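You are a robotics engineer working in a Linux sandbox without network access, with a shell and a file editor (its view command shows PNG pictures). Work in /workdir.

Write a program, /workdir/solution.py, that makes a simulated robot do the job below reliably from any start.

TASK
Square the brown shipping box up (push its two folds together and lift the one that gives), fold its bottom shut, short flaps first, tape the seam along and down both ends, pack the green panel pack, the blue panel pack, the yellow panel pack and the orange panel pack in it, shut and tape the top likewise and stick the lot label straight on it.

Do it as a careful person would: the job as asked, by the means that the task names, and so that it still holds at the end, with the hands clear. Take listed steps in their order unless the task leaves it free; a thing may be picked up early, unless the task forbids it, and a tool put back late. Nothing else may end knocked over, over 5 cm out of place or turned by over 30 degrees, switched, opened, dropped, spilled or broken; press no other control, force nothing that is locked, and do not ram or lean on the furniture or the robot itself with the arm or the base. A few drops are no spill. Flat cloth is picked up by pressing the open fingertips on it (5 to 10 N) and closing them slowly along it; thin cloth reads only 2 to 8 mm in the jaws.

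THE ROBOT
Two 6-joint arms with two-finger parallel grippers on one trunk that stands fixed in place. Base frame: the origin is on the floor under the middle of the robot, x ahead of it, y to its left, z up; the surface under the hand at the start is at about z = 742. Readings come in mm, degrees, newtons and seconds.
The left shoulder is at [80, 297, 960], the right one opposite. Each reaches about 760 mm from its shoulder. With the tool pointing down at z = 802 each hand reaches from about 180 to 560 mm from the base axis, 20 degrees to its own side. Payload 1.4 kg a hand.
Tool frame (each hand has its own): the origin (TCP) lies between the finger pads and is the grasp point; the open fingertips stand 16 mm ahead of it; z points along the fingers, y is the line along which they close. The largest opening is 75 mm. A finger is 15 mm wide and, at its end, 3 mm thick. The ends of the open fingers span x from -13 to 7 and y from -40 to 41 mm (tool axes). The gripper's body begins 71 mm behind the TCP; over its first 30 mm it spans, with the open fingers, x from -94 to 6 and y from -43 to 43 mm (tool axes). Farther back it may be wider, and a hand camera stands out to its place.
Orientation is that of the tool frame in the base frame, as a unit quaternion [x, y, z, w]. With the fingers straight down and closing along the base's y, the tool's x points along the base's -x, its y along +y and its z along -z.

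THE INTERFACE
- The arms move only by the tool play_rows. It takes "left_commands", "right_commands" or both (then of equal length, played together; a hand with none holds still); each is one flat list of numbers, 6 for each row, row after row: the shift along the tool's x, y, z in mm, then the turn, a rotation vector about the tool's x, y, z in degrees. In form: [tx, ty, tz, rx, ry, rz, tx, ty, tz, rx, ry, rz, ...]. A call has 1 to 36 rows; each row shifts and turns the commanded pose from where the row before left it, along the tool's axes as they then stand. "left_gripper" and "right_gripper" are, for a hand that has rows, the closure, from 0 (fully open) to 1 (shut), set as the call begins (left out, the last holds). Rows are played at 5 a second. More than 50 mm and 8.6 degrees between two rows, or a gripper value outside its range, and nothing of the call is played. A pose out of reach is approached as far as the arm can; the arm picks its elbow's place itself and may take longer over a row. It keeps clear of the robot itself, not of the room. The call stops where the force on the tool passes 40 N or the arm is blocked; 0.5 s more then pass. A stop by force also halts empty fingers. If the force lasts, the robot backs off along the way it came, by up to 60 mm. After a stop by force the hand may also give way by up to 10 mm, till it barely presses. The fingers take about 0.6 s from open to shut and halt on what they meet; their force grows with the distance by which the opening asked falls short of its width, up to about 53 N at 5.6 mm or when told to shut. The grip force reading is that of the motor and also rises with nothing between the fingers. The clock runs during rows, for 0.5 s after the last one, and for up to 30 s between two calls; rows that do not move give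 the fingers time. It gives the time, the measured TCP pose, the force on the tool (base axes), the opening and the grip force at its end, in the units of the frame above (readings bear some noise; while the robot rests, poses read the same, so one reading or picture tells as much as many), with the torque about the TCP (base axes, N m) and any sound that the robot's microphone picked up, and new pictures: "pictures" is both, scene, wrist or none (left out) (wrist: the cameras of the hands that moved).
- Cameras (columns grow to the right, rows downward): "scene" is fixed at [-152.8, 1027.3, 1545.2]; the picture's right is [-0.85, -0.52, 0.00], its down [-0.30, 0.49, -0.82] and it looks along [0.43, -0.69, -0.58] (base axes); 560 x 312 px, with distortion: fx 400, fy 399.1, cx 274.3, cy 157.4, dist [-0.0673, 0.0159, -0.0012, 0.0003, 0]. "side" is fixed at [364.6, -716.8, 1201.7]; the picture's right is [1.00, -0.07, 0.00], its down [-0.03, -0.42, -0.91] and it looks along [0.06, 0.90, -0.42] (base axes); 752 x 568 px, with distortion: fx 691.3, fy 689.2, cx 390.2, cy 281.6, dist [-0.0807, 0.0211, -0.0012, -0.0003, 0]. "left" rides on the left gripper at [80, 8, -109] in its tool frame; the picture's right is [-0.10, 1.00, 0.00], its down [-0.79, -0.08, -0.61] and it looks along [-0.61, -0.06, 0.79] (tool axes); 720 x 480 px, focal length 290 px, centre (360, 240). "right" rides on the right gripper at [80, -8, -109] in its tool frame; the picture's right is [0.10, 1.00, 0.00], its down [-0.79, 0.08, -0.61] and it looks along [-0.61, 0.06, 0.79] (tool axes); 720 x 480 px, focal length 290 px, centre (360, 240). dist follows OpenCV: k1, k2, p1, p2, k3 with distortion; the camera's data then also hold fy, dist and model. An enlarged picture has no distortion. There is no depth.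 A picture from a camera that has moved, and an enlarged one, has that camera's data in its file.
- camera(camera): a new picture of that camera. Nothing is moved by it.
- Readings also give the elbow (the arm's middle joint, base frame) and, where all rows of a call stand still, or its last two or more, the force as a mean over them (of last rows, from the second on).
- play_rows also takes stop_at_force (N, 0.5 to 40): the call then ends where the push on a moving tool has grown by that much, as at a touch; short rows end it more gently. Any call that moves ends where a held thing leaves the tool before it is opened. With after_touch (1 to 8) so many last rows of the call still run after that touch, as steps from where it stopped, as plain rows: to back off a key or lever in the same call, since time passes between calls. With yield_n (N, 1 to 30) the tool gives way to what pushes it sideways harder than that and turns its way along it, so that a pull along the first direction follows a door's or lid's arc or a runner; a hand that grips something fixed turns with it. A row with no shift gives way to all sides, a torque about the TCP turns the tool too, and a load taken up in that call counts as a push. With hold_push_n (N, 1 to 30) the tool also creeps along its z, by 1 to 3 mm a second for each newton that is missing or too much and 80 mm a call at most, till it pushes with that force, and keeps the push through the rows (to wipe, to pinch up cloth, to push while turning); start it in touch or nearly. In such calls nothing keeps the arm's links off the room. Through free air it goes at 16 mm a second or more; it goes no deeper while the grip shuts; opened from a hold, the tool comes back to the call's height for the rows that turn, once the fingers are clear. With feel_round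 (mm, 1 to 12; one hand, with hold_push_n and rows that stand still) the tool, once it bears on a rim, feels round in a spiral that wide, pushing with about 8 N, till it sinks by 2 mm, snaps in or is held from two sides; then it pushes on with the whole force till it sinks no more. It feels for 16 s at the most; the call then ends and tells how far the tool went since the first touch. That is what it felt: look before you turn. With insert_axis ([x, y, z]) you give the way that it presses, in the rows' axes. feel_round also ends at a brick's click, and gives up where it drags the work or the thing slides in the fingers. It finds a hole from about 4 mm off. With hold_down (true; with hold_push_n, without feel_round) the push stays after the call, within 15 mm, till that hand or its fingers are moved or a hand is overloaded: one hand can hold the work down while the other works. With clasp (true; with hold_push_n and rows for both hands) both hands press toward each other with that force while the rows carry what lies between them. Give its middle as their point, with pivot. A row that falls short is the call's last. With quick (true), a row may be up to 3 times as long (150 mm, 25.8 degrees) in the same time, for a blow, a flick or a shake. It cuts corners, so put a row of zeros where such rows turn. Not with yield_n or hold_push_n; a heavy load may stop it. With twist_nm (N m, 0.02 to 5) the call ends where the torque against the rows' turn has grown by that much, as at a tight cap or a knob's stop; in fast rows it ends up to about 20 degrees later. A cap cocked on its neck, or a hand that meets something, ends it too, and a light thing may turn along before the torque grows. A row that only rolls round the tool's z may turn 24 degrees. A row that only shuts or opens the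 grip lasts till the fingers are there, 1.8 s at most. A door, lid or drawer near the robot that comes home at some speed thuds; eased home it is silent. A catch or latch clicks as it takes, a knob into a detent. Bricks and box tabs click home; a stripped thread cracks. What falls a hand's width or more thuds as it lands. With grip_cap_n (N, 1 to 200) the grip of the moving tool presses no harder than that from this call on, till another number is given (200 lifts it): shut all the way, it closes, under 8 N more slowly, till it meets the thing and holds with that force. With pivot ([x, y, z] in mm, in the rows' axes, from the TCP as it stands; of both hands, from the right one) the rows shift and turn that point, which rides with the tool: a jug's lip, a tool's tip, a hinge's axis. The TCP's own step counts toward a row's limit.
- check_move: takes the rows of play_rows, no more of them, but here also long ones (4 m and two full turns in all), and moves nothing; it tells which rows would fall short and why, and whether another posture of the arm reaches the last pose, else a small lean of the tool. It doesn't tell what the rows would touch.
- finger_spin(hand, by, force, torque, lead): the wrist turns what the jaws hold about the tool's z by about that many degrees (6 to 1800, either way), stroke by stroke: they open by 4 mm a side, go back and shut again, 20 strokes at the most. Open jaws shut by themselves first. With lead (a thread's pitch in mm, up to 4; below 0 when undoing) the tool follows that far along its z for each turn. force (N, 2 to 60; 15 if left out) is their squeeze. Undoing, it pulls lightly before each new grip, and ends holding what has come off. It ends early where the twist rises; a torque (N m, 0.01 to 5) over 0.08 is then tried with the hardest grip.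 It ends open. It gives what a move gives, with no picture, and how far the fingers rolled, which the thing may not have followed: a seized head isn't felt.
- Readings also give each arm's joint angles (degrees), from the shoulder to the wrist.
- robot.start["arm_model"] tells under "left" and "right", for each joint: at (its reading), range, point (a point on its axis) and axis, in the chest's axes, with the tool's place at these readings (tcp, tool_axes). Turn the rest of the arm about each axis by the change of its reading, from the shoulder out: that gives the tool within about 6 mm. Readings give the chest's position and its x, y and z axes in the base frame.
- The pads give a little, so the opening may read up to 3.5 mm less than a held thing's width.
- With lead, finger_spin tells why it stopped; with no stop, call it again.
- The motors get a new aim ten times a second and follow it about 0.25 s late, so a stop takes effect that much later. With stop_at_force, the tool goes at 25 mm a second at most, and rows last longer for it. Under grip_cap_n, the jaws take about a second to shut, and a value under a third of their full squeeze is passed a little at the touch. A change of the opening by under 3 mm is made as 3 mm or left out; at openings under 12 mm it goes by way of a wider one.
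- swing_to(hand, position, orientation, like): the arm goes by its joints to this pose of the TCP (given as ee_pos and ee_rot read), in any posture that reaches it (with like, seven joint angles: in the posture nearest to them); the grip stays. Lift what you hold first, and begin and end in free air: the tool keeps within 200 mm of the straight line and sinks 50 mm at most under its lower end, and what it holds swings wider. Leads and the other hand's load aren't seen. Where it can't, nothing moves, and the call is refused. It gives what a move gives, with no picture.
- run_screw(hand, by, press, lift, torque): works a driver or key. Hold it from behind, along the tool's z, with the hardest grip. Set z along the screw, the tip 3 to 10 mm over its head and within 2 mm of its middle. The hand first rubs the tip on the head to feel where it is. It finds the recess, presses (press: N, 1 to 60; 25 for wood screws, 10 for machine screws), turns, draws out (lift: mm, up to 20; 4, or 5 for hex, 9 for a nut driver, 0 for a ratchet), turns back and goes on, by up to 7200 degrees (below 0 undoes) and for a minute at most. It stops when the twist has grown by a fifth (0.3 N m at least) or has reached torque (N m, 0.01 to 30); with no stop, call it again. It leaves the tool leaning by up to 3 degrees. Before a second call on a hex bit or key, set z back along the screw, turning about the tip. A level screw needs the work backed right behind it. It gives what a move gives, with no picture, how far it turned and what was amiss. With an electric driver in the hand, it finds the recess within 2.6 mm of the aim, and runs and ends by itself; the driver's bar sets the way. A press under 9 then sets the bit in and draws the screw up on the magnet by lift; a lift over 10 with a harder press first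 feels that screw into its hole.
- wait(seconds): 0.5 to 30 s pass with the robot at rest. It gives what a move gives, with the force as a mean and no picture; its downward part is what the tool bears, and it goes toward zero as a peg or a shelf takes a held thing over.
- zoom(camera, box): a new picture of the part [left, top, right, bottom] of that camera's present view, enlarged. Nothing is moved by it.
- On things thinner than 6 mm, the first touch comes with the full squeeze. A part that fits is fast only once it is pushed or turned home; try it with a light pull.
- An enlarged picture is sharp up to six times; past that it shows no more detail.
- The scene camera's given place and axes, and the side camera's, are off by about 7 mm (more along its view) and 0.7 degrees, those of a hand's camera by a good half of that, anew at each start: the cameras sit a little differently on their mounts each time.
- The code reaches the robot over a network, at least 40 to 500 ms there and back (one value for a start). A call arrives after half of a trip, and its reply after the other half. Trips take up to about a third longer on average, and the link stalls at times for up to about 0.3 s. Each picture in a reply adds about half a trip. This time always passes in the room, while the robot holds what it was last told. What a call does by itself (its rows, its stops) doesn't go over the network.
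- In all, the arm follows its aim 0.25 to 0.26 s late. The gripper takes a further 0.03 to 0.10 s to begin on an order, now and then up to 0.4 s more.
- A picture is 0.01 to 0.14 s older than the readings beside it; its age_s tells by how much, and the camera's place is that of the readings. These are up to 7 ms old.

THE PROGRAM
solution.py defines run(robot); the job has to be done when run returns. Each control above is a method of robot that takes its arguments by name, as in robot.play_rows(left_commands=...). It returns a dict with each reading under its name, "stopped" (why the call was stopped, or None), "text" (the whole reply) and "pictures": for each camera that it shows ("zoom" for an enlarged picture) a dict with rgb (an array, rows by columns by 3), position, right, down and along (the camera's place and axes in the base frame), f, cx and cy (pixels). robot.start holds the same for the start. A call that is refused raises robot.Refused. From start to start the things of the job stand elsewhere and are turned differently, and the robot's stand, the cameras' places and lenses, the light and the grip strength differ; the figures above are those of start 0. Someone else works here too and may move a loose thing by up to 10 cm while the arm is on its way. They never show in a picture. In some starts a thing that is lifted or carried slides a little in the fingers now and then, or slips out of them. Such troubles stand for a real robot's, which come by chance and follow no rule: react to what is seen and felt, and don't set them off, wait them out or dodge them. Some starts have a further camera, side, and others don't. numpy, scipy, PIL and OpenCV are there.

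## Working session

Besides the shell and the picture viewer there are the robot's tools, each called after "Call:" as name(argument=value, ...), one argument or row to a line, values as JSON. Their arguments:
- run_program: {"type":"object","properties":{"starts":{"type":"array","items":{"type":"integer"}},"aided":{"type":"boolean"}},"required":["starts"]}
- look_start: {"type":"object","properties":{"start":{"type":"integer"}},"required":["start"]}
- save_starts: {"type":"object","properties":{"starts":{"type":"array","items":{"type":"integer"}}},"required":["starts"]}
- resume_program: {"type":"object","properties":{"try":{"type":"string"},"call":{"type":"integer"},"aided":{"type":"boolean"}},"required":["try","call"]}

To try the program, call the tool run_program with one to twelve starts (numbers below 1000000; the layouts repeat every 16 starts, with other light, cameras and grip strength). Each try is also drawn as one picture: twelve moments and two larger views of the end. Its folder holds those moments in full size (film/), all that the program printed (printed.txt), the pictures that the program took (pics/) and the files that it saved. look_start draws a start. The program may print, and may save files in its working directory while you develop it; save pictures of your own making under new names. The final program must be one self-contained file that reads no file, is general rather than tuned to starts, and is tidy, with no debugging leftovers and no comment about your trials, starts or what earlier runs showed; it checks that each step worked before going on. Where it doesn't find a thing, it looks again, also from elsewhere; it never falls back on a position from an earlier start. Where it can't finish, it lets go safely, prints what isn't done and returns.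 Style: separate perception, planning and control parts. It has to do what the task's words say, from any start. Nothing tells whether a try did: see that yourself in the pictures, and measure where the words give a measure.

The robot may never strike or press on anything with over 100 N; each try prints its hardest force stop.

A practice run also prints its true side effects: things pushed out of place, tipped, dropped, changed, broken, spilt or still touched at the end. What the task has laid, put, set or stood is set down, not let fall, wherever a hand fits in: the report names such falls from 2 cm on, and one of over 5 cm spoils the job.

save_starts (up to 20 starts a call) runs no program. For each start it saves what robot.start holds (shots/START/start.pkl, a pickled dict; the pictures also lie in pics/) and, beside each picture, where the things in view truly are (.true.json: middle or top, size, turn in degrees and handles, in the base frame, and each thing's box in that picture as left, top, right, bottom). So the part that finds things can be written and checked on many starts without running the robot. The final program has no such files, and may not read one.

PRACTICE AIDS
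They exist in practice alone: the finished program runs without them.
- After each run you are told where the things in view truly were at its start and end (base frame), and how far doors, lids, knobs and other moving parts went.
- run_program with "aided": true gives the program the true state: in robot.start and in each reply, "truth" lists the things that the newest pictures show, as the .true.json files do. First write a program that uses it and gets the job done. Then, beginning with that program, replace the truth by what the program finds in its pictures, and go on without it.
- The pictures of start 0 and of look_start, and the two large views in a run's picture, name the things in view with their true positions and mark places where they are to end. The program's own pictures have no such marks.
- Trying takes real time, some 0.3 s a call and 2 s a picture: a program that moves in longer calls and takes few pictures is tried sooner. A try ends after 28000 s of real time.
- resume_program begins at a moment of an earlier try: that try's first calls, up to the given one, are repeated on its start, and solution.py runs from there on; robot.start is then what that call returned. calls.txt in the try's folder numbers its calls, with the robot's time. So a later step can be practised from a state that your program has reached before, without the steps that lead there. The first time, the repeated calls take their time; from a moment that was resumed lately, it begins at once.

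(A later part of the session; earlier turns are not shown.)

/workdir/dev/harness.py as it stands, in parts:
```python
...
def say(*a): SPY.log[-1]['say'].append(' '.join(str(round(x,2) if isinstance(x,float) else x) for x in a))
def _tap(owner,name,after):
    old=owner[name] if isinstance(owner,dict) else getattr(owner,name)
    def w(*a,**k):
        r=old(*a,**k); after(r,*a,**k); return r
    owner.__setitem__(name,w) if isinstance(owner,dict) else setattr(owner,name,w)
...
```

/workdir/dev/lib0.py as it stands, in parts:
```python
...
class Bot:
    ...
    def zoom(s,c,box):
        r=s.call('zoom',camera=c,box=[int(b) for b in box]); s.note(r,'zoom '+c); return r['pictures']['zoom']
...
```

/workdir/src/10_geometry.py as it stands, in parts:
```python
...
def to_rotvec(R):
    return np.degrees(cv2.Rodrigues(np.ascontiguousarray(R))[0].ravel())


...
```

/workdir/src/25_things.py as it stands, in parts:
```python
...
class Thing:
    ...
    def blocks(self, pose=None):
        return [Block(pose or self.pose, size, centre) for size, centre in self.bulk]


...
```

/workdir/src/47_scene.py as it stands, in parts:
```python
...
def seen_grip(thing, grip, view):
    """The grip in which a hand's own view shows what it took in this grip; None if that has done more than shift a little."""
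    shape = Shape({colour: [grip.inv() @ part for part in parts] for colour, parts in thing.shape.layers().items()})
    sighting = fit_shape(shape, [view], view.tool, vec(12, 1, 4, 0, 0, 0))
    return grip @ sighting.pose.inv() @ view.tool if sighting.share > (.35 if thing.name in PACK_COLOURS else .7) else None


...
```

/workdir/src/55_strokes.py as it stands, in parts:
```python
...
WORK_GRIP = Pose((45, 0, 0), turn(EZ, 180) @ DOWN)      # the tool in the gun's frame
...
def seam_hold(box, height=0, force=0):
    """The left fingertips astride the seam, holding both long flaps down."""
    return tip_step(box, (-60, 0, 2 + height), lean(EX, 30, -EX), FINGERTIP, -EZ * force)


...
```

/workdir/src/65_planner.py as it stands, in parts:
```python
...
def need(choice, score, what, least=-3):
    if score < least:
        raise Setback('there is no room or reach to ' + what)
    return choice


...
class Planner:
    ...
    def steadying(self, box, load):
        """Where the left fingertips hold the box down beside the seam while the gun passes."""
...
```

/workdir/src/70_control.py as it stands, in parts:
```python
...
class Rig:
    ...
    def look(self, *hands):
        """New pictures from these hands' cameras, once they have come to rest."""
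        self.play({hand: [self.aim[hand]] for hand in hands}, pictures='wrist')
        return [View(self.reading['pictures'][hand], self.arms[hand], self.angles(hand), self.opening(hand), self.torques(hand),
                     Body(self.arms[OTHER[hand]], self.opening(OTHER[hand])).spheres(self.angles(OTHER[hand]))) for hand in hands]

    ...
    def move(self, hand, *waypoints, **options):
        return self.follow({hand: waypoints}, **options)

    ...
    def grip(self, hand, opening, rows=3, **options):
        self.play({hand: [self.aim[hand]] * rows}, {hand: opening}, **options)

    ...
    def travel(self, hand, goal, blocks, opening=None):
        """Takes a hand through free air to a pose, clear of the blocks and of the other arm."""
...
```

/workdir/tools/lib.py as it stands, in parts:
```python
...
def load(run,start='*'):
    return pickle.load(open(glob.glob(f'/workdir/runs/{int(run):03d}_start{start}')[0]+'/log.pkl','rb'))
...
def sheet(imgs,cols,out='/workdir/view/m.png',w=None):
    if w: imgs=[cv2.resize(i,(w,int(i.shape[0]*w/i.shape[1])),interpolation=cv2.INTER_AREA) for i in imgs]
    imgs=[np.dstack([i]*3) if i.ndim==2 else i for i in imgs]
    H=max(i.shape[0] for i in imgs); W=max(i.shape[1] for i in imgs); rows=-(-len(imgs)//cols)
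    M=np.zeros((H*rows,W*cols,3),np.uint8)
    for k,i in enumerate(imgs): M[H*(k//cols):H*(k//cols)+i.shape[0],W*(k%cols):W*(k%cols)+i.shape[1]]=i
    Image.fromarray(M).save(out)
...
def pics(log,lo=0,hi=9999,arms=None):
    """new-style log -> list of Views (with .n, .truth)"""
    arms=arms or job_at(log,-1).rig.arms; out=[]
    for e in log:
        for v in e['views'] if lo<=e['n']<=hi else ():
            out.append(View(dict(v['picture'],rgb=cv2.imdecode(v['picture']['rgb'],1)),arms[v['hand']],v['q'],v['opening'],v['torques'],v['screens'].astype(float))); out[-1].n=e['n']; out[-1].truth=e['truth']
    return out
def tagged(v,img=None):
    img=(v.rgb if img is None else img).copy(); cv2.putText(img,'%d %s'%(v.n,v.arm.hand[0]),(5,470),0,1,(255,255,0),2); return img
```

```bash
cd /workdir && cat src/65_planner.py src/60_clearance.py
```

```text
# ======================================================================================
# Planning: choosing places, grips and attitudes
# ======================================================================================

AMPLE = 20.0        # a rating, in mm to spare, that needs no bettering
GUN_LIFT = 145.0
PACK_OPENING, GUN_OPENING = 58.0, 60.0
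HANDLING = {'tape gun': (GUN_OPENING, 200), **dict.fromkeys(PACK_COLOURS, (PACK_OPENING, 12))}     # opening and grip force


class Motion:
    """One hand's waypoints, with its opening and what it holds."""

    def __init__(self, hand, steps, opening=0, load=None):
        self.hand, self.steps, self.opening, self.load = hand, [as_step(step) for step in steps], opening, load


def best(options, rating, enough=AMPLE):
    """The first option that rates well enough, else the best, and its rating; `rating(option, floor)` may give up at the floor."""
    choice, top = None, -np.inf
    for option in options:
        score = rating(option, top)
        if score > top:
            choice, top = option, score
        if top >= enough:
            break
    return choice, top


def need(choice, score, what, least=-3):
    if score < least:
        raise Setback('there is no room or reach to ' + what)
    return choice


def facing_robot(x, y):
    """The box's pose at a place, turned so that both hands can clasp its ends."""
    return flat_pose((x, y, MAT_Z), -90 + y / 7)


def footprint(pose, size, centre=(0, 0, 0)):
    """Low spheres that cover a rectangle on the table."""
    xs, ys = (np.linspace(-1, 1, int(length / 28) + 1) * (length / 2 - 16) for length in size[:2])
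    return np.array([(*(pose @ (centre[0] + x, centre[1] + y, 0))[:2], TABLE_Z + 30, 24) for x in xs for y in ys])


class Planner:
    """Chooses among the ways to do a piece of work by their reach and clearance."""

    def __init__(self, arms, scene):
        self.arms, self.scene = arms, scene

    def space(self, *without, spheres=None):
        return Space(self.scene.blocks(*without), spheres)

    def spheres(self, motion, step):
        arm = self.arms[motion.hand]
        return Body(arm, motion.opening, motion.load and motion.load.spheres).spheres(arm.angles_for(step.pose)[0])

    def swept(self, motions):
        return np.vstack([self.spheres(motion, step) for motion in motions for step in motion.steps])

    def rate(self, motion, floor=-np.inf, space=None, touched=None):
        """What a motion has to spare in reach and clearance; near the fingertips it may come close to what it touches."""
        score = AMPLE
        for step in motion.steps:
            score = min(score, 3 * self.arms[motion.hand].angles_for(step.pose, step.forces(motion.load))[1])
            if score <= floor:
                return score
        for step, surface in zip(motion.steps, touched or itertools.repeat(None)) if space else ():
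            spheres = self.spheres(motion, step)
            gaps = space.arm_gaps(spheres)
            if surface:
                from_tip = np.linalg.norm(spheres[:, :3] - step.pose @ step.at, axis=1)
                gaps = np.minimum(gaps, surface.gaps(spheres) + np.maximum(0, 25 - .3 * from_tip))
            score = min(score, gaps.min())
            if score <= floor:
                break
        return score

    def choose(self, motions, space, touched=None):
        return best(motions, partial(self.rate, space=space, touched=touched))

    def over_table(self, *without):
        """The obstacles for a hand that works right down at the table top."""
        return Space(self.scene.blocks(*without)[1:])

    def in_the_way(self, spheres):
        low = spheres[spheres[:, 2] - spheres[:, 3] < GUN_Z + 45]
        return [name for name in MOVABLE
                if name in self.scene and self.scene[name].pose and Space(self.scene[name].blocks()).gaps(low).min() < 5]

    # ---- looking

    def viewpoint(self, hand, point, bearing, space, distance=340, steepness=48):
        """A tool pose whose camera sees a point in the free part of its picture, looking about along this bearing."""
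        def pose(turned, tilted, nearer, roll):
            ray = level(bearing + turned) * cosd(steepness + tilted) - EZ * sind(steepness + tilted)
            R = axes(ray, level(bearing + turned + 90)) @ turn(EZ, roll) @ turn(EX, -20)
            return Pose(point - ray * distance * (1 - nearer / 100), R) @ self.arms[hand].mount().inv()
        changes = sorted(itertools.product((0, 20, -20, 40, -40, 65, -65), (0, -10, 10, -20), (0, 15), (0, 30, -30, 60, -60)),
                         key=lambda change: np.abs(change) @ (1, 2, 1.5, .6))
        motion = need(*self.choose((Motion(hand, [pose(*change)], WIDEST) for change in changes), space), 'look at the work', 5)
        return motion.steps[0].pose

    # ---- the box

    def roll(self, tube, spot, hand, space, first=0):
        pitches = (112, 118, 106, 124, 100, 130, 94)
        return self.choose((Motion(hand, rolling_path(tube, spot, hand, pitch)[first:], WIDEST) for pitch in pitches), space)

    def flip(self, box, spot, hand, space):
        options = itertools.product((150, 130, 175, 110), (180, 200, 160, 220, 140), (92, 105, 118, 80))
        return self.choose((Motion(hand, flipping_path(box, spot, hand, *option)) for option in options), space)

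    def shove(self, box, spot, hand, space):
        options = itertools.product((180, 150, 210), (92, 270, 110, 250))
        return self.choose((Motion(hand, shoving_path(box, spot, hand, *option)) for option in options), space)

    def align(self, tube, goal, hand, space):
        return self.choose((Motion(hand, aligning_path(tube, goal, hand, pitch), WIDEST) for pitch in (140, 125, 155, 170)), space)

    def spin(self, box, goal, hand, space, ends=False):
        way = np.sign(wrap(goal.yaw - box.yaw))
        stations = [box.blend(at_height(goal, box.p[2]), part) for part in (0, 0, 0, .25, .5, .75, 1, 1, 1)]
        presses = [(0, 22), (0, 0)] + [(1, 0)] * 5 + [(0, 0), (0, 22)]
        normal = unit(wall_push(stations[4], hand, way, ends, DOWN, 1).push)
        motions = (Motion(hand, [wall_push(at, hand, way, ends, R, *press) for at, press in zip(stations, presses)])
                   for R in attitudes(normal, (45, 30, 10), (0, 25, -25, 45, -45)))
        return self.choose(motions, space, [Space(standing_box(box.p[2], 90, 90).blocks(at)) for at in stations])

    def both(self, way, start, goal, *without, **options):
        """Both hands' motions in moving the box, and their joint rating."""
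        motions, scores = zip(*(way(start, goal, hand, self.space('box', *without), **options) for hand in HANDS))
        return list(motions), min(scores)

    def work_at(self, spot):
        """The main motions of all the work on the standing box at this spot."""
        motions = self.both(self.flip, spot, spot, *MOVABLE)[0] + self.both(self.roll, spot, spot, *MOVABLE, first=8)[0]
        for rim in (UPTURNED_RIM, UPRIGHT_RIM):
            box, turned = at_height(spot, rim), flat_pose(at_height(spot, rim).p, TAPING_YAW)
            motions += [Motion(hand, [short_flap(box, hand, -30, 55), short_flap(box, hand, 160, 45, 4.5), long_flap(box, hand, -10, 0, 95),
                                      long_flap(box, hand, -10), long_flap(box, hand, 20, 9), long_flap(box, hand, 90, 7)]) for hand in HANDS]
            steps = [stroke[-1] for stroke in taping_strokes(turned, WORK_GRIP).values()]
            motions.append(Motion('right', steps, 22, Load(self.scene['tape gun'], WORK_GRIP)))
        load = Load(pack('blue'), Pose((-4, 0, -4), DOWN))
        slots = [(x, y, MAT_Z + 7 + 40 * layer) for x, y, layer in PACK_SLOTS]
        return motions + [self.packing(box, HANDS[k // 2], load, slot)[0] for k, slot in enumerate(slots)]

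    def work_spot(self):
        """Where the box is to stand for all the work on it, and the room that this work takes, as spheres."""
        space, plans = self.space('box', *MOVABLE), []
        for x, y in itertools.product((395, 380, 410, 425), (-20, 0, -40, 20, -55)):
            spot = facing_robot(x, y)
            motions = self.work_at(spot)
            room = np.vstack([self.swept(motions), (x, y, TABLE_Z + 30, np.hypot(HALF_LENGTH, HALF_WIDTH) + 15)])
            score = min(self.scene.inset([spot.p]) - 80, *(self.rate(motion, space=space) for motion in motions))
            plans.append((score - 1.5 * len(self.in_the_way(room)), spot, room))
        score, spot, room = max(plans, key=lambda plan: plan[0])
        return need(spot, score, 'work on the box', -15), room

    def squaring(self, flat, goal, shift, spot, floor=-np.inf):
        """The rating of squaring the box up after drawing it to a goal, and the room that this takes."""
        tube, strokes = goal @ Pose(EX * shift), squaring_strokes(goal, shift)
        motions = [Motion(hand, path[::-8], HOOK_OPENING * (hand == 'right')) for stroke in strokes.values() for hand, path in stroke.items()]
        motions += [Motion(hand, [fold_pinch(goal, 2, 0, 12)[hand], fold_pinch(goal, 30, 16)[hand]]) for hand in HANDS]
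        motions += [Motion(hand, dragging_path(flat, goal, hand)[3:6:2]) for hand in HANDS if goal is not flat]
        space = self.over_table('box', *MOVABLE)
        lying = footprint(goal, *sleeve().bulk[0])
        score = min(self.scene.inset(lying) + 25, AMPLE if goal is flat else space.gaps(lying).min() + 15)
        for motion in motions:
            score = min(score, self.rate(motion, floor, space)) if score > floor else score
        if score <= floor:
            return score, None
        rolls, rolling = self.both(self.roll, tube, spot, *MOVABLE)
        room = [self.swept(motions + rolls), footprint(tube, *sleeve(90).bulk[0])]
        if goal is not flat:
            passed = np.vstack([footprint(flat.blend(goal, part), *sleeve().bulk[0]) for part in (.35, .7, 1)])
            room.append(passed[Space(sleeve().blocks(flat.moved(EZ * 22))).gaps(passed) > -20])
        return min(score, rolling), np.vstack(room)

    def squaring_plan(self, flat, spot, may_drag):
        """Where to draw the flat box, how far to shift it as it opens, and the room needed."""
        options = [(flat, shift) for shift in (0, 30, 60, 90, 120)]
        for x, y, shift in itertools.product((420, 445, 400), (0, -30, 30, -60, -90), (0, 50, 100)) if may_drag else ():
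            options.append((facing_robot(x, y) @ Pose(-EX * shift), shift))

        def cost(goal, shift):
            return abs(shift) / 60 + (0 if goal is flat else 3 + flat.gap(goal)[0] / 60)

        def rating(option, floor):
            score, room = self.squaring(flat, *option, spot, floor + cost(*option)) if 12 - cost(*option) > floor else (floor, None)
            return floor if room is None else min(score, 12) - cost(*option) - 3 * len(self.in_the_way(room))
        (goal, shift), _ = best(sorted(options, key=lambda option: cost(*option)), rating)
        return goal, shift, self.squaring(flat, goal, shift, spot)[1]

    def rolling_start(self, tube, spot):
        """Where to shove the lying sleeve so that it can be stood up from there."""
        def rating(goal, floor):
            lying = footprint(goal, *sleeve(90).bulk[0])
            score = min(self.both(self.roll, goal, spot, *MOVABLE)[1], self.over_table('box', *MOVABLE).gaps(lying).min() + 15, 10)
            cost = tube.gap(goal)[0] / 25
            return min(score, self.both(self.align, tube, goal, *MOVABLE)[1]) - cost if score - cost > floor else floor
        return best((facing_robot(x, y) for x in (425, 400, 450) for y in range(30, -121, -30)), rating)[0]

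    def steadying(self, box, load):
        """Where the left fingertips hold the box down beside the seam while the gun passes."""
        strokes = taping_strokes(box, load.grip)
        passing = Motion('right', strokes['over'][-1:] + strokes['along'][:-1] + strokes['down'][1::5] + strokes['down'][2:3] + strokes['cut'][-1:], 22, load)
        spots = [box @ (x, 58, 1.5) for x in (-40, 0, 40)]
        motions = (Motion('left', [touch(spot, -EZ, R, 0, 22), touch(spot, -EZ, R), touch(spot, -EZ, R, 20)])
                   for spot in spots for R in attitudes(-box.R[:, 1]) + attitudes(box.R[:, 0]))
        top = Space(standing_box(box.p[2], 90, 90).blocks(box))
        return self.choose(motions, self.space('box', spheres=self.swept([passing])), [top] * 3)

    # ---- loose things

    def gripping(self, thing, pose, hand, grip, floor=-np.inf):
        """The rating of a grip on a thing that lies at this pose."""
        tool, lift = pose @ grip, GUN_LIFT if grip is WORK_GRIP else 55
        return self.rate(Motion(hand, [tool, tool.moved(EZ * lift)], HANDLING[thing.name][0]), floor, self.over_table(thing.name))

    def opening(self, hand, thing, tool):
        """How wide there is room to open the fingers round a thing."""
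        space, least = Space(self.scene.blocks(thing.name)[2:]), HANDLING[thing.name][0]
        return best((least + 14, least + 7, least), lambda mm, _: space.gaps(placed_spheres(tool, hand_spheres(mm))).min(), 6)[0]

    def hover(self, hand, tool, heights):
        """A pose straight above this one, at the first of these heights that is well in reach."""
        return best((tool.moved(EZ * height) for height in heights), lambda pose, _: self.rate(Motion(hand, [pose])))[0]

    def carry_grip(self, gun, *places):
        """The most upright grip that takes the gun from where it lies to these places."""
        def rating(grip, floor):
            return min(self.gripping(gun, pose, 'right', grip, floor) for pose in (gun.pose, *places))
        return need(*best(CARRY_GRIPS, rating, 10), 'grip the tape gun', -8)

    def pack_grip(self, thing, hand, tilts):
        return best(pack_grips(thing, hand, tilts), lambda grip, floor: self.gripping(thing, thing.pose, hand, grip)
                    - 12 * np.linalg.norm(grip.R[:2, 2]))

    def freeing(self, thing, hand):
        """A place near a hemmed-in pack where it can be gripped, and the fingertips' motion that pushes it there."""
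        space = self.over_table(thing.name)

        def nudge(way, distance):
            goal = thing.pose @ Pose(way * distance)
            motions = (Motion(hand, nudging_path(thing, way, distance, R)) for R in attitudes(goal.R @ way, (5, 30), (0, 20, -20, 35, -35)))
            return goal, *self.choose(motions, space, [Space(thing.blocks(at)) for at in [thing.pose] * 2 + [goal] * 3])

        def rating(option, floor):
            way = [thing.pose @ Pose(np.multiply(*option) * part) for part in (.3, .65, 1)]
            passed = np.vstack([placed_spheres(pose, thing.spheres) for pose in way])
            score = min(self.scene.inset(passed) - 10, space.gaps(passed).min() + 10)
            grips = pack_grips(thing, hand, ANY_TILT) if score > floor else ()
            score = min(score, best(grips, partial(self.gripping, thing, way[-1], hand), 5)[1])
            return min(score, nudge(*option)[2] + 4) if score > floor else score
        options = ((way, distance) for distance in (30, 60, 90, 130) for way in (EX, -EX, EY, -EY))
        return nudge(*need(*best(options, rating, 5), 'push the %s clear' % title(thing.name), -5))[:2]

    def packing(self, box, hand, load, slot):
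        for apex in (215, 320, 600):
            motion, score = self.choose((Motion(hand, packing_path(box, hand, load, slot, tilt, apex), 46, load) for tilt in (15, 22, 30, 38)), None)
            if score > 3:
                break
        return motion, score

    def parking(self, thing, hand, grips, room, bearings):
        """The nearest place outside the room where a thing can lie, turned from the arm's line by one of these bearings."""
        for other in (self.scene[name] for name in MOVABLE if name in self.scene and name != thing.name):
            if other.pose:
                room = np.vstack([room, placed_spheres(other.pose, np.column_stack([cuboid((24, 56, 0)), [30] * 8]))])
        room = room[room[:, 2] - room[:, 3] < GUN_Z + 50]
        space, poses = Space(self.scene.blocks(thing.name)[1:], room), []
        for x, y, bearing in itertools.product(range(180, 620, 20), range(140, 760, 20), bearings):
            place = vec(x, y * SIDE[hand], thing.z)
            poses.append(flat_pose(place, heading(outward(hand, place)) + bearing))

        def rating(pose, floor):
            spheres = placed_spheres(pose, thing.spheres)
            score = self.scene.inset(spheres) - 10
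            score = min(score, space.gaps(spheres).min()) if score > floor else score
            for grip in grips:
                score = min(score, self.gripping(thing, pose, hand, grip, floor)) if score > floor else score
            return score
        poses.sort(key=lambda pose: vec(1, .5) @ thing.source.gap(pose))
        return need(*best(poses, rating), 'put the %s aside' % title(thing.name), 0)

    # ---- the label

    def label_place(self, box, grip):
        """Where on the box's top, lengthwise beside the seam, and at what pitch the left hand can lay the label."""
        top, others = Space(self.scene['box'].blocks()), self.space('box')

        def rating(option, floor):
            over, *_, laid = label_lowering(*option)
            ways = [laid @ flat_pose((0, 0, 0), yaw) @ grip for yaw in (-6, 6)] + [over @ grip]
            return self.rate(Motion('left', ways), floor, others, [top] * 3)
        return best(itertools.product([box @ flat_pose((0, y, 3), yaw) for y in (37, -37) for yaw in (-90, 90)], (24, 30, 36, 42)), rating, 11)

    def label_pinch(self, label, box):
        """The bearing, the way round and the tilt with which the left hand pinches the label's free end."""
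        space, feeder = self.space('lot label'), Space(label.blocks()[:1])

        def rating(option, floor):
            path = peeling_path(label.pose, label_grip(*option))
            score = self.rate(Motion('left', path, LABEL_OPENING), floor, space, [feeder] * len(path))
            return min(score, self.label_place(box, label_grip(*option[:2]))[1]) if score > floor else score
        options = itertools.product((0, 15, -15, 30, -30, 45, -45), (-1, 1), (18, 24, 30, 36))
        return best(sorted(options, key=lambda option: abs(option[0]) + 8 * option[1] + 2 * option[2]), rating, 11)

    def dabbing(self, place, left_arm):
        """The right hand's attitude for pressing the label on while the left hand still holds it."""
        top, space = Space(self.scene['box'].blocks()), self.space('box', spheres=left_arm)
        return best(attitudes(-place.R[:, 1], (20, 35, 50)), lambda R, floor: self.rate(Motion('right', label_dab(place, R, 25)[:3]), floor, space, [top] * 3))


# ======================================================================================
# Planning: clearance and free routes
# ======================================================================================

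HAND_PART, UPPER_ARM_PART = slice(-18), slice(-7, None)       # of an arm's spheres


@lru_cache(maxsize=64)
def hand_spheres(opening):
    """The hand as spheres (x, y, z, radius) in the tool frame."""
    layers = ((12, (-9, 3), 4), (2, (-19, -8, 2), 5), (-12, (-31, -15, 0), 7), (-28, (-45, -24, -3), 9),
              (-44, (-60, -42, -23, -5), 11), (-58, (-76, -53, -30, -7), 13))
    fingers = [(x, side * (opening / 2 + .9 * r), z, r) for side in (-1, 1) for z, xs, r in layers for x in xs]
    body = [(x, y, -86, 19) for x in (-78, -55, -33, -10) for y in (-27, 0, 27)] + [(-44, 0, z, 34) for z in (-118, -142, -166)]
    camera = [(x, 0, -114, 10) for x in (10, 26, 42, 58)] + [(82, 0, -112, 22)]
    return np.array(fingers + body + camera, float)


class Body:
    """An arm with its hand, and with what that holds, as spheres."""

    def __init__(self, arm, opening, load=None):
        self.arm = arm
        self.hand = hand_spheres(opening) if load is None else np.vstack([hand_spheres(opening), load])
        self.radii = np.r_[self.hand[:, 3], [36] * 4, [33] * 7, 56, [45] * 6]

    def centres(self, q):
        tool, points, directions = self.arm.chain(q + self.arm.errors[:6])
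        wrist = tool @ (-HAND_OFFSET, 0, -HAND_LENGTH)
        forearm = turn(directions[2], np.degrees(np.arctan2(60, 245))) @ (points[3] - points[2]) * 245 / FOREARM
        return self.arm.errors[6:9] + np.vstack([
            tool @ self.hand[:, :3], wrist + np.outer((50, 72), unit(points[4] - wrist)),
            points[3] + np.outer((-10, 10), directions[3]), points[3] - np.outer(np.linspace(.12, 1, 7), forearm),
            points[1] + np.outer(np.linspace(0, 1, 7), points[2] - points[1])])

    def spheres(self, q):
        return np.column_stack([self.centres(q), self.radii])


def distances(spheres, others):
    return (cdist(spheres[:, :3], others[:, :3]) - others[:, 3]).min(1) - spheres[:, 3]


def apart(spheres, others):
    return distances(spheres, others).min()


class Space:
    """What a moving arm has to keep clear of: blocks, and spheres of the other arm."""

    def __init__(self, blocks, spheres=None):
        self.R, self.half = np.array([b.pose.R for b in blocks]), np.array([b.half for b in blocks])[:, None]
        self.origin = np.array([b.pose.p @ b.pose.R for b in blocks])[:, None]
        self.spheres = spheres

    def gaps(self, spheres):
        """Each sphere's distance to the nearest obstacle."""
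        out = np.abs(spheres[:, :3] @ self.R - self.origin) - self.half
        gaps = (np.linalg.norm(np.maximum(out, 0), axis=2) + np.minimum(out.max(2), 0)).min(0) - spheres[:, 3]
        return gaps if self.spheres is None else np.minimum(gaps, distances(spheres, self.spheres))

    def arm_gaps(self, spheres):
        """The same for an arm's spheres, whose hand also has to keep off its own upper arm."""
        gaps = self.gaps(spheres)
        gaps[HAND_PART] = np.minimum(gaps[HAND_PART], distances(spheres[HAND_PART], spheres[UPPER_ARM_PART]))
        return gaps

    def clearance(self, body, q):
        return self.arm_gaps(body.spheres(q)).min()


def find_route(body, space, start, goal):
    """Joint angles to pass, in straight joint moves, so as to get from start to goal with as wide a berth as there is."""
    for margin, widening in ((22, .25), (15, .08), (8, 0)):
        route = search_route(body, space, start, goal, margin, widening)
        if route:
            return route
    raise Setback('there is no free way for the %s arm' % body.arm.hand)


def search_route(body, space, start, goal, margin, widening):
    """Grows routes from both ends, whose clearance widens with the distance from them up to a margin; None if they never meet."""
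    ends = [(s[:, :3], space.arm_gaps(s) - 2) for s in (body.spheres(start), body.spheres(goal))]
    weights = vec(7, 7, 6, 4, 3, 2)       # rough mm per degree

    def free(q):
        spheres = body.spheres(q)
        needs = [gaps + widening * np.linalg.norm(spheres[:, :3] - centres, axis=1) for centres, gaps in ends]
        return (space.arm_gaps(spheres) >= np.minimum(np.minimum(*needs), margin)).all()

    def passable(a, b):
        count = int(np.linalg.norm((b - a) * weights) / 14) + 1
        order = np.argsort(np.arange(count) * .618 % 1)[::-1]
        return all(free(a + (b - a) * (k + .5) / count) for k in order)

    def shortened(route):
        if len(route) < 3:
            return route
        skip = next(k for k in range(len(route) - 1, 0, -1) if k == 1 or passable(route[0], route[k]))
        return route[:1] + shortened(route[skip:])

    if passable(start, goal):
        return [goal]
    random = np.random.default_rng(0)
    trees = [[[start]], [[goal]]]
    for attempt in range(1500):
        grown, other = trees[attempt % 2], trees[1 - attempt % 2]
        spread = vec(15, 20, 20, 25, 25, 25) * random.uniform(.2, 1 + attempt / 200)
        aim = start + (goal - start) * random.random() + spread * random.normal(size=6)
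        if attempt % 50 < 2:
            aim = body.arm.angles_for(body.arm.pose_at(grown[0][0]).moved(EZ * 90))[0]
        aim = np.clip(aim, *(JOINT_RANGE + (4, -4)).T)
        branch = min(grown, key=lambda b: np.linalg.norm((b[-1] - aim) * weights))
        new = branch[-1] + (aim - branch[-1]) / max(1, np.linalg.norm((aim - branch[-1]) * weights) / random.uniform(40, 200))
        if not (free(new) and passable(branch[-1], new)):
            continue
        grown.append(branch + [new])
        for meeting in (other[0], min(other, key=lambda b: np.linalg.norm((b[-1] - new) * weights))):
            if passable(new, meeting[-1]):
                route = grown[-1] + meeting[::-1]
                return shortened(route[::-1] if attempt % 2 else route)[1:]
    return None
```

```bash
cd /workdir && cat dev/harness.py | head -90; cat tools/tr.py; cat tools/lib.py; ls runs | tail -8; ls runs/081_start84
```

```text
# ---------------------------------------------------------------- development harness
import pickle, time, traceback, io, sys, zlib
np.set_printoptions(precision=1, suppress=True, linewidth=200)
class _P(pickle.Pickler):
    def persistent_id(s,o):
        if isinstance(o,Spy): return '<robot>'
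        if isinstance(o,dict) and 'left_ee_pos' in o: return '<reading>'
        if isinstance(o,View): return '<view>'
        n=getattr(o,'__name__',None) if callable(o) else None
        return n if n and globals().get(n) is o else None
def freeze(o):
    f=io.BytesIO(); _P(f).dump(o); return zlib.compress(f.getvalue())
def thaw(b,spy=None,reading=None):
    class U(pickle.Unpickler):
        def persistent_load(s,n): return spy if n=='<robot>' else reading if n=='<reading>' else None if n=='<view>' else globals()[n]
    return U(io.BytesIO(zlib.decompress(b))).load()
class Spy:
    def __init__(s,robot):
        s.r=robot; s.start=robot.start; s.Refused=robot.Refused; s.n=0; s.log=[]; s.truth={}; s.cpu=time.process_time(); s.job=None
        if RESUME: s.n=RESUME['n']; s.truth=RESUME['truth']
        s.note(robot.start,'start',{})
    def note(s,r,what,kw):
        for t in r.get('truth') or []:
            k=t['name'].replace('brown shipping ','')
            if s.truth.get(k)!=t: s.truth[k]=t
        e={k:v for k,v in {**(s.job.rig.reading if s.job and what in('camera','zoom') else {}),**r}.items() if k not in('truth','pictures','text','arm_model') and 'chest' not in k}
        f=sys._getframe(); where=[]
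        while f:
            if f.f_globals is globals() and f.f_code.co_name not in("note","call","f","run",'persist','play','follow','move','sweep','<lambda>','w','<module>','<listcomp>'): where.append(f.f_code.co_name)
            f=f.f_back
        e.update(n=s.n,what=what,truth=dict(s.truth),fresh=[t['name'].replace('brown shipping ','') for t in r.get('truth') or []],args={k:(len(v)//6 if 'commands' in k else v) for k,v in kw.items()},where=where[::-1],say=[],views=[])
        s.log.append(e)
    def snap(s):
        if s.job: s.log[-1].update(job=freeze(s.job),step=s.step)
    def __getattr__(s,name):
        def f(**kw):
            cpu=time.process_time()-s.cpu
            if 'job' not in s.log[-1]: s.snap()
            r=getattr(s.r,name)(**kw); s.n+=1; s.note(r,name,kw); s.log[-1]['cpu']=cpu; s.cpu=time.process_time()
            return r
        return f
def say(*a): SPY.log[-1]['say'].append(' '.join(str(round(x,2) if isinstance(x,float) else x) for x in a))
def _tap(owner,name,after):
    old=owner[name] if isinstance(owner,dict) else getattr(owner,name)
    def w(*a,**k):
        r=old(*a,**k); after(r,*a,**k); return r
    owner.__setitem__(name,w) if isinstance(owner,dict) else setattr(owner,name,w)
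def _keep(r,v,picture,arm,q,opening,torques=0,screens=()):
    if type(SPY.r).__name__=='Mock': return
    jpg=cv2.imencode('.jpg',v.rgb,[cv2.IMWRITE_JPEG_QUALITY,93,cv2.IMWRITE_JPEG_SAMPLING_FACTOR,cv2.IMWRITE_JPEG_SAMPLING_FACTOR_444])[1]
    SPY.log[-1]['views'].append(dict(picture=dict(picture,rgb=jpg),hand=arm.hand,q=q,opening=opening,torques=torques,screens=np.float32(screens)))
def _print(*a): say('PRINT',*a); sys.stdout.write('[%d] %s\n'%(SPY.n,' '.join(map(str,a))[:130]))
def run(robot):
    global SPY, print
    SPY=spy=Spy(robot); print=_print
    _tap(View,'__init__',_keep)
    if robot.start.get('truth'): _tap(Rig,'look',lambda r,*a:spy.step and spy.camera(camera='scene'))
    _tap(globals(),'recognise',lambda r,t,*a,**k:say('see',t.name,*((r[1].pose.p,round(r[1].pose.yaw,1),r[1].joints,'share',float(r[1].share),'doubt',float(r[1].doubt)) if r else('NOT FOUND',))))
    _tap(globals(),'fit_shape',lambda r,*a,**k:sys._getframe(2).f_code.co_name.startswith(('confirm','check')) and say('conf',r.pose.p,round(r.pose.yaw,1),r.joints,'share',float(r.share),'doubt',float(r.doubt)))
    _tap(globals(),'need',lambda r,c,score,what,*a:say('need',what,float(score)))
    _tap(Rig,'overshoot',lambda r,g,h:say('overshoot',h,float(r)))
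    _tap(Worker,'check_load',lambda r,w,h:say('load',r,w.rig.loads[h].grip.p))
    job=thaw(RESUME['job'],spy,dict(RESUME['read'],text='')) if RESUME else Job(spy)
    job.rig.last=dict.fromkeys(HANDS); spy.job=job; steps=job.steps(); spy.step=FIRST if FIRST is not None else RESUME['step'] if RESUME else 0
    try:
        if 'main' in globals(): return main(job)
        while spy.step<min(len(steps),LAST+1):
            say('STEP',spy.step,steps[spy.step][0]); spy.snap()
            job.persist(steps[spy.step][1]); spy.step+=1
        spy.snap()
        print('reached step',spy.step,'t',job.rig.reading['time'])
    except Exception as e:
        say(traceback.format_exc()[-1500:] if not isinstance(e,Failure) else '')
        print('EXC step',spy.step,repr(e)[:100]); print([f'{f.name}:{f.lineno}' for f in traceback.extract_tb(e.__traceback__)][-5:])
        if type(robot).__name__=='Mock' and not isinstance(e,Failure): raise
    finally:
        if 'job' not in spy.log[-1]: spy.snap()
        pickle.dump(spy.log,open('log.pkl','wb'))
#!/usr/bin/env python3
# tr.py RUN START [from [to]] [-a] [-t name,name]: trace of a run (RUN 0 = dry); default only calls with news
import sys,glob,pickle,numpy as np
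a=[x for x in sys.argv[1:]]; allc='-a' in a; names=[]
if '-t' in a: i=a.index('-t'); names=a[i+1].split(','); del a[i:i+2]
hands='-h' in a
a=[x for x in a if x[0]!='-']
d=glob.glob(('/tmp/dry' if int(a[0])==0 else '/workdir/runs')+f'/{int(a[0]):03d}_start{a[1]}')[0]; L=pickle.load(open(d+'/log.pkl','rb'))
def num(x,end=0):
    if x[0]!='@': return int(x)
    return next((e['n'] for e in L if any(s.startswith(f'STEP {int(x[1:])+end} ') for s in e['say'])),9999)
lo=num(a[2]) if len(a)>2 else 0; hi=num(a[3],1) if len(a)>3 else 9999
def box(T):
    if 'box' not in T: return ''
    g=lambda n:'%.0f'%T['box '+n]['now'] if 'box '+n in T else '?'
    b=T['box']; o='box(%.0f,%.0f,%.0f)y%.0f t%.0f'%(*b['centre'],b['yaw'],b['tilt'])
    if 'box back wall' in T and b['tilt']>45: o='mid(%.0f,%.0f,%.0f)y%.0f t%.0f'%(*(np.add(b['centre'],T['box back wall']['centre'])/2),b['yaw'],b['tilt'])
    return o+' w'+g('right wall')+' B'+'/'.join(g(s+' bottom flap') for s in('left','right','front','back'))+' T'+'/'.join(g(s+' top flap') for s in('left','right','front','back'))
def thing(T,n): return ' '.join('%s(%.0f,%.0f,%.0f)y%.0f t%.0f'%(n,*(t.get('handles') or [t['centre']])[0],t['yaw'],t['tilt']) for k,t in T.items() if n in k and 'yaw' in t and 'centre' in t)
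last=None
_p=print; _n=[0]
def print(*x):
    _n[0]+=1
    if _n[0]>70: _p('...'); sys.exit()
    _p(' '.join(map(str,x))[:190])
for e in L:
    if not lo<=e['n']<=hi: continue
    st=' '.join(box(e['truth']) if n=='box' else thing(e['truth'],n) for n in names or ['box'])
    snd=[f'{k}:{str(v)[:70]}' for k,v in e.items() if 'sound' in k or 'reach' in k or k=='stopped' and v]
    say=[s for s in e['say'] if allc or not s.startswith('need look')]
    if allc or st!=last or snd or say or e.get('cpu',0)>8:
        h=' '.join('%s%s F%s w%s'%(k[0],np.round(e[k+'_ee_pos']).astype(int).tolist(),np.round(e[k+'_force']).astype(int).tolist(),e[k+'_width']) for k in('left','right') if k+'_commands' in e['args']).replace(', ',',') if hands else ''
        print(e['n'],'%.0fs'%e.get('time',0),'>'.join(e['where'][-3:]),''.join(k[0].upper() for k in e['args'] if 'commands' in k),'cpu%.0f'%e['cpu'] if e.get('cpu',0)>2 else '',h,st if st!=last else '',*snd)
        if say: print('      ',' | '.join(s.replace('overshoot ','ov ') for s in say)) if len(say)<3 else [print('      ',s) for s in say]
    last=st
# offline helpers: exec the src modules, load logs, build Views
import glob,pickle,sys,os,json,time
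for _f in sorted(glob.glob('/workdir/src/*.py')): exec(compile(open(_f).read(),_f,'exec'))
np.set_printoptions(precision=1, suppress=True, linewidth=200)
from PIL import Image
def load(run,start='*'):
    return pickle.load(open(glob.glob(f'/workdir/runs/{int(run):03d}_start{start}')[0]+'/log.pkl','rb'))
def arms_of(errors):
    arms={h:Arm(h) for h in HANDS}
    for h in HANDS: arms[h].errors=np.array(errors[h],float)
    return arms
def views_of(log,arms=None):
    """{call: View} for hand pictures and their zooms"""
    arms=arms or arms_of(log[-1]['errors']); out={}; last=None
    for k,e in enumerate(log):
        if 'left_joint angles' in e: last=e
        elif last is None: last=e['read']
        for c,p in (e.get('pictures') or {}).items():
            h=c if c in HANDS else None
            if c=='zoom':
                h=[h for h in HANDS if np.linalg.norm(np.array(p['position'])-last[h+'_ee_pos'])<150]; h=h[0] if h else None
            if h: out[(e.get('n',k),c)]=View(p,arms[h],np.array(last[h+'_joint angles'])[[0,1,3,4,5,6]],last[h+'_width'])
    for a in arms.values():
        g=[v.rgb[400:450,200:500].mean((0,1)) for (n,c),v in out.items() if v.arm is a and c!='zoom']
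        if g: a.grey=np.mean(g,0)
    return out
def ortho(view,frame,xr,yr,res=.5):
    xs=np.arange(*xr,res); ys=np.arange(yr[1],yr[0],-res); X,Y=np.meshgrid(xs,ys)
    px,d=view.project(frame@np.stack([X,Y,0*X],-1)); px[d<5]=-10
    return cv2.remap(view.rgb,px.astype(np.float32),None,cv2.INTER_LINEAR)
def grid(img,xr,yr,res=.5,step=20):
    img=img.copy()
    for x in range(int(np.ceil(xr[0]/step))*step,int(xr[1]),step):
        c=int((x-xr[0])/res); img[::3,c]=(0,255,255); cv2.putText(img,str(x),(c+1,10),0,.33,(255,255,0))
    for y in range(int(np.ceil(yr[0]/step))*step,int(yr[1]),step):
        r=int((yr[1]-y)/res)-1; img[r,::3]=(0,255,255); cv2.putText(img,str(y),(0,r-1),0,.33,(255,255,0))
    return img
def sheet(imgs,cols,out='/workdir/view/m.png',w=None):
    if w: imgs=[cv2.resize(i,(w,int(i.shape[0]*w/i.shape[1])),interpolation=cv2.INTER_AREA) for i in imgs]
    imgs=[np.dstack([i]*3) if i.ndim==2 else i for i in imgs]
    H=max(i.shape[0] for i in imgs); W=max(i.shape[1] for i in imgs); rows=-(-len(imgs)//cols)
    M=np.zeros((H*rows,W*cols,3),np.uint8)
    for k,i in enumerate(imgs): M[H*(k//cols):H*(k//cols)+i.shape[0],W*(k%cols):W*(k%cols)+i.shape[1]]=i
    Image.fromarray(M).save(out)
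def triangulate(pairs):
    A=np.zeros((3,3)); b=np.zeros(3)
    for v,px in pairs:
        d=v.rays(px); P=np.eye(3)-np.outer(d,d); A+=P; b+=P@v.pose.p
    p=np.linalg.solve(A,b); return p,[round(float(np.linalg.norm(v.project(p)[0]-px)),1) for v,px in pairs]
def draw(view,shape,s,img=None,col=(255,0,255)):
    img=view.rgb.copy() if img is None else img
    for parts in shape.layers(*s.joints).values():
        for p in parts:
            px,d=view.project(s.pose@p)
            if d.min()>10: cv2.polylines(img,[cv2.convexHull(np.round(px*8).astype(np.int32))],True,col,1,cv2.LINE_AA,3)
    return img
MC=dict(table=(0,70,40),grey=(110,110,110),green=(0,255,0),card=(200,160,110),red=(255,0,0),orange=(255,128,0),yellow=(255,255,0),blue=(0,80,255),white=(255,255,255))
def classes(v):
    im=np.zeros_like(v.rgb)
    for k,c in MC.items(): im[v.masks[k]>0]=c
    im[v.clear==0]//=3; return im
import io,zlib
class Spy: pass
def thaw(b,reading=None):
    class U(pickle.Unpickler):
        def persistent_load(s,n): return reading if n=='<reading>' else None if n[0]=='<' else globals()[n]
    return U(io.BytesIO(zlib.decompress(b))).load()
def entry(log,n): return [e for e in log if e['n']==n][0] if n>=0 else log[n]
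def job_at(log,n): e=entry(log,n); return thaw(e['job'],e)
def pics(log,lo=0,hi=9999,arms=None):
    """new-style log -> list of Views (with .n, .truth)"""
    arms=arms or job_at(log,-1).rig.arms; out=[]
    for e in log:
        for v in e['views'] if lo<=e['n']<=hi else ():
            out.append(View(dict(v['picture'],rgb=cv2.imdecode(v['picture']['rgb'],1)),arms[v['hand']],v['q'],v['opening'],v['torques'],v['screens'].astype(float))); out[-1].n=e['n']; out[-1].truth=e['truth']
    return out
def tagged(v,img=None):
    img=(v.rgb if img is None else img).copy(); cv2.putText(img,'%d %s'%(v.n,v.arm.hand[0]),(5,470),0,1,(255,255,0),2); return img
075_start92
075_start93
076_start90
077_start90
078_start90
079_start84
080_start84
081_start84
calls.txt
film
film.png
log.pkl
pics
printed.txt
solution.py
```

```bash
cd /workdir && python3 tools/tr.py 081 84 296 318 -a -h; ls runs/081_start84/pics | tail -n +1 | awk 'NR%1==0' | tr '\n' ' ' | cut -c1-1500
```

```text
296 685s check_gun>check_load>look R  r[376,-559,916] F[0,0,-5] w21.8 mid(394,-40,868)y-46 t90 w87 B94/92/51/48 T-0/-0/1/-0
297 685s tape>check_gun>check_load    
       load True [43.2  0.1  0.1] | need look at the work 20.0
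298 687s face>go>travel L  l[336,52,1045] F[0,1,-1] w74.9 
299 688s see_box>watch_box>look L  l[336,52,1045] F[-1,2,-1] w74.9 
300 688s tape>see_box>watch_box    
       see box [391.4 -37.2 919. ] -44.7 [-1.4 79.6 79.8 50.7 46.2] share 1.0 doubt 2.06 | need hold the box for taping 19.59
301 691s lay_tape>go>travel L  l[342,4,1021] F[1,0,1] w74.9 
302 696s tape>lay_tape L  l[338,8,942] F[-1,2,16] w74.1 mid(394,-40,868)y-45 t90 w87 B93/92/90/88 T-0/-0/1/-0
303 698s tape>lay_tape>grip L  l[336,3,941] F[-2,1,13] w30.0 mid(402,-34,868)y-45 t90 w87 B93/92/90/83 T-0/-0/-2/4
304 705s lay_tape>go>travel R  r[537,-186,1069] F[3,0,-4] w21.8 
305 706s check_gun>check_load>look R  r[537,-186,1068] F[1,1,-4] w21.8 
306 706s lay_tape>check_gun>check_load    
       load True [36.3  0.3  2. ]
307 710s tape>lay_tape>roll_on R  r[518,-171,1077] F[4,-4,-4] w21.8 
       ov right -3.18
308 713s tape>lay_tape>roll_on R  r[521,-175,1106] F[3,0,-4] w21.8 
309 718s tape>lay_tape>roll_on R  r[495,-149,1130] F[1,-1,2] w21.8 mid(402,-34,868)y-45 t90 w87 B93/92/90/90 T-0/-0/-2/4
       ov right 3.99
310 720s tape>lay_tape>roll_on R  r[450,-105,1136] F[2,0,3] w21.8 
311 723s tape>lay_tape L  l[339,0,968] F[-1,-1,0] w30.4 mid(399,-36,868)y-46 t90 w87 B93/92/63/90 T-0/-0/1/4
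312 728s lay_tape>go>travel L  l[402,30,988] F[5,0,6] w2.3 mid(343,38,890)y-14 t93 w92 B93/91/58/57 T-0/-0/1/4
       PRINT Trying again: something holds the left arm back.
313 730s recover LR  l[401,28,990] F[-1,0,0] w2.3 r[436,-108,1127] F[0,0,-4] w21.8 mid(344,38,890)y-14 t93 w92 B93/91/58/57 T-0/-0/1/4
314 737s set_down>go>travel R  r[382,-549,887] F[-4,2,-4] w21.8 
315 738s set_down>check_load>look R  r[382,-550,887] F[0,0,-4] w21.8 
316 738s recover>set_down>check_load    mid(344,38,890)y-14 t93 w92 B93/91/58/57 T-0/-0/-1/4
       load True [29.7  0.1  1.3]
317 742s recover>set_down R  r[390,-553,803] F[4,2,2] w21.8 
318 744s recover>set_down R  r[391,-553,793] F[2,3,2] w21.8 
145_left.json 145_left.png 145_right.json 145_right.png 146_scene.json 146_scene.png 153_left.json 153_left.png 154_scene.json 154_scene.png 156_left.json 156_left.png 157_scene.json 157_scene.png 169_left.json 169_left.png 170_scene.json 170_scene.png 172_right.json 172_right.png 173_scene.json 173_scene.png 175_left.json 175_left.png 176_scene.json 176_scene.png 178_right.json 178_right.png 179_scene.json 179_scene.png 181_left.json 181_left.png 182_scene.json 182_scene.png 184_right.json 184_right.png 185_scene.json 185_scene.png 187_left.json 187_left.png 188_scene.json 188_scene.png 190_right.json 190_right.png 191_scene.json 191_scene.png 193_left.json 193_left.png 194_scene.json 194_scene.png 201_left.json 201_left.png 202_scene.json 202_scene.png 208_left.json 208_left.png 209_scene.json 209_scene.png 213_left.json 213_left.png 213_right.json 213_right.png 214_scene.json 214_scene.png 218_left.json 218_left.png 218_right.json 218_right.png 219_scene.json 219_scene.png 222_left.json 222_left.png 222_right.json 222_right.png 223_scene.json 223_scene.png 227_left.json 227_left.png 227_right.json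 227_right.png 228_scene.json 228_scene.png 231_left.json 231_left.png 231_right.json 231_right.png 232_scene.json 232_scene.png 236_left.json 236_left.png 236_right.json 236_right.png 237_scene.json 237_scene.png 240_left.json 240_left.png 240_right.json 240_right.png 241_scene.json 241_scene.png 245_left.json 245_left.png 245_right.json 245_right.png 246_scene.json 246_scene.png
```

```bash
cd /workdir && cat dev/x1.py; cat build.py; cat > /tmp/a.py <<'E'
exec(open('/workdir/tools/lib.py').read())
L=load(81,84); V=pics(L,295,316)
sheet([tagged(v) for v in V],2,w=600)
E
python3 /tmp/a.py
```

```text
def main(job):
    rig=job.rig; hand='left'
    for force in (5,2.5):
        goal, motion = job.plan.freeing(job.scene['blue'], hand)
        t=job.scene['blue']; R=motion.steps[0].pose.R
        steps=drawing_path(t.pose,goal,t.pose.inv()@(motion.steps[1].pose@TIP_MIDDLE)*EX,R,force)
        say(t.pose.p,goal.p,R[:,2]*10,R[:,0]*10)
        job.go(hand,steps[0],0)
        for st in steps[1:]:
            rig.move(hand,st,step=6); SPY.camera(camera='scene'); say('tip',rig.tool(hand)@TIP_MIDDLE,'want',st.pose@TIP_MIDDLE,rig.tool(hand).R[:,2]*10,rig.force(hand))
        job.face(hand, goal.p, heading(outward(hand, goal.p)), 230, 62); job.find('blue',rig.look(hand))
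#!/usr/bin/env python3
# build.py final | [RUN_START:CALL | RUN_START@STEP ...] [first=N] [last=N] [extra files]
import sys,glob,pickle,os
src=''.join(open(f).read() for f in sorted(glob.glob('/workdir/src/*.py')))
out=os.environ.get('OUT','/workdir/solution.py')
if sys.argv[1:]!=['final']:
    opt=dict(first=None,last=99); R=None; extra=''
    for a in sys.argv[1:]:
        if '=' in a: opt[a.split('=')[0]]=int(a.split('=')[1])
        elif a.endswith('.py'): extra+=open(a).read()
        else:
            run,k=a.replace('@',':').split(':'); run,_,st=run.partition('_'); d=glob.glob(f'/workdir/runs/{int(run):03d}_start{st or "*"}')[0]
            log=pickle.load(open(d+'/log.pkl','rb'))
            e=[x for x in log if (any(s.startswith(f'STEP {k} ') for s in x['say']) or x is log[-1] if '@' in a else x['n']==int(k))][0]
            R=dict(n=e['n'],truth=e['truth'],job=e['job'],step=e['step'],read={k:v for k,v in e.items() if k.startswith(('left','right','time','stopped'))})
            print('resume',os.path.basename(d),'call',e['n'],'step',e['step'])
    src+='\nimport pickle\nRESUME=pickle.loads(%r)\nFIRST,LAST=%r,%r\n'%(pickle.dumps(R),opt['first'],opt['last'])+open('/workdir/dev/harness.py').read()+extra
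compile(src,'solution.py','exec'); open(out,'w').write(src)
```

View /workdir/view/m.png

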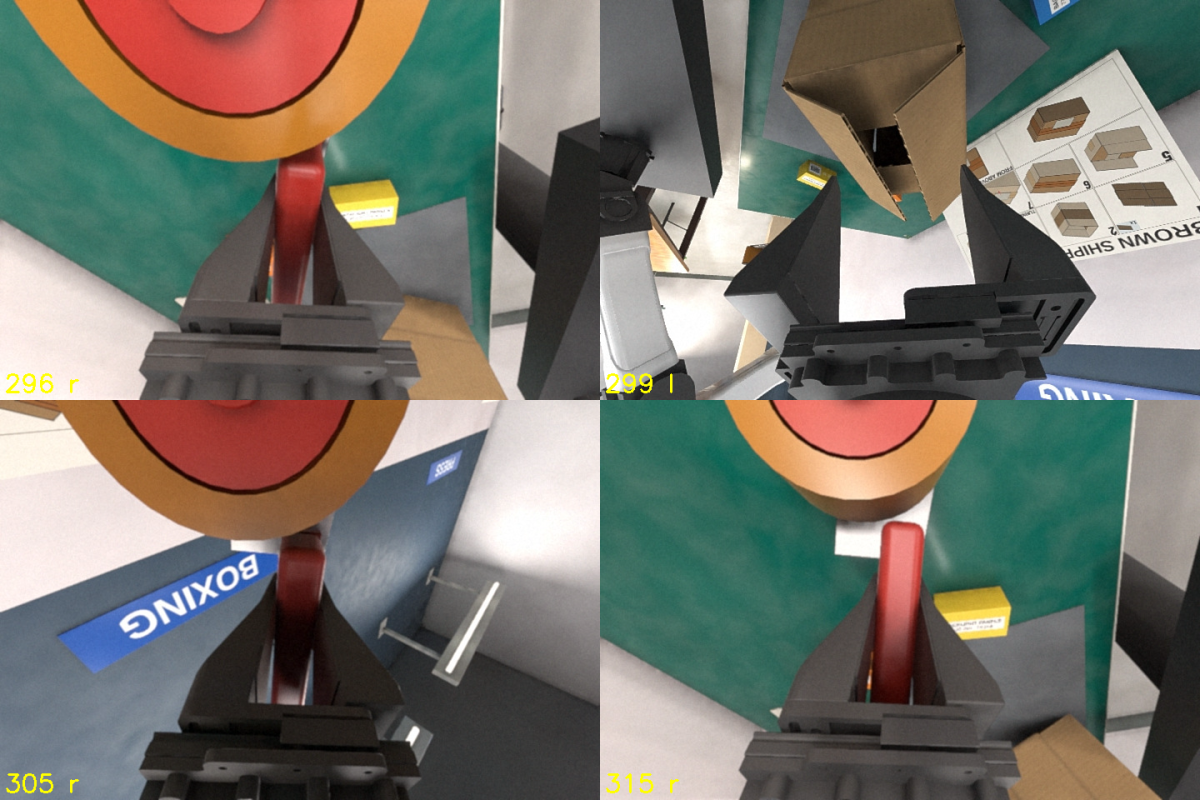

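```bash
cd /workdir && cat > dev/x2.py <<'E'
def peek(cam='scene',at=(394,-40,930),half=75):
    p=SPY.camera(camera=cam)['pictures'][cam]
    d=np.array(at)-p['position']; z=d@p['along']; c=p['cx']+p['f']*(d@p['right'])/z; r=p['cy']+p['f']*(d@p['down'])/z
    h=p['f']*half*3/z
    SPY.zoom(camera=cam,box=[int(c-h),int(r-h*.8),int(c+h),int(r+h*.8)])
def main(job):
    rig=job.rig; box=job.scene['box'].pose
    peek()
    steady = need(*job.plan.steadying(box, rig.loads['right']), 'hold the box for taping').steps
    rig.move('left', seam_hold(box), seam_hold(box, 30), step=12)
    peek()
    say('grip',rig.loads['right'].grip.p, to_rotvec(rig.loads['right'].grip.R@WORK_GRIP.R.T))
    g=seen_grip(rig.loads['right'].thing, rig.loads['right'].grip, *rig.look('right')); say('now',g and (g.p,to_rotvec(g.R@WORK_GRIP.R.T)))
    global ROWS_PER_CALL
    ROWS_PER_CALL=5
    _tap(Rig,'call',lambda r,*a,**k:peek())
    rig.travel('left', steady[0], job.scene.blocks(), 0)
E
./build.py 81_84:310 dev/x2.py
```

```text
resume 081_start84 call 310 step 4
```

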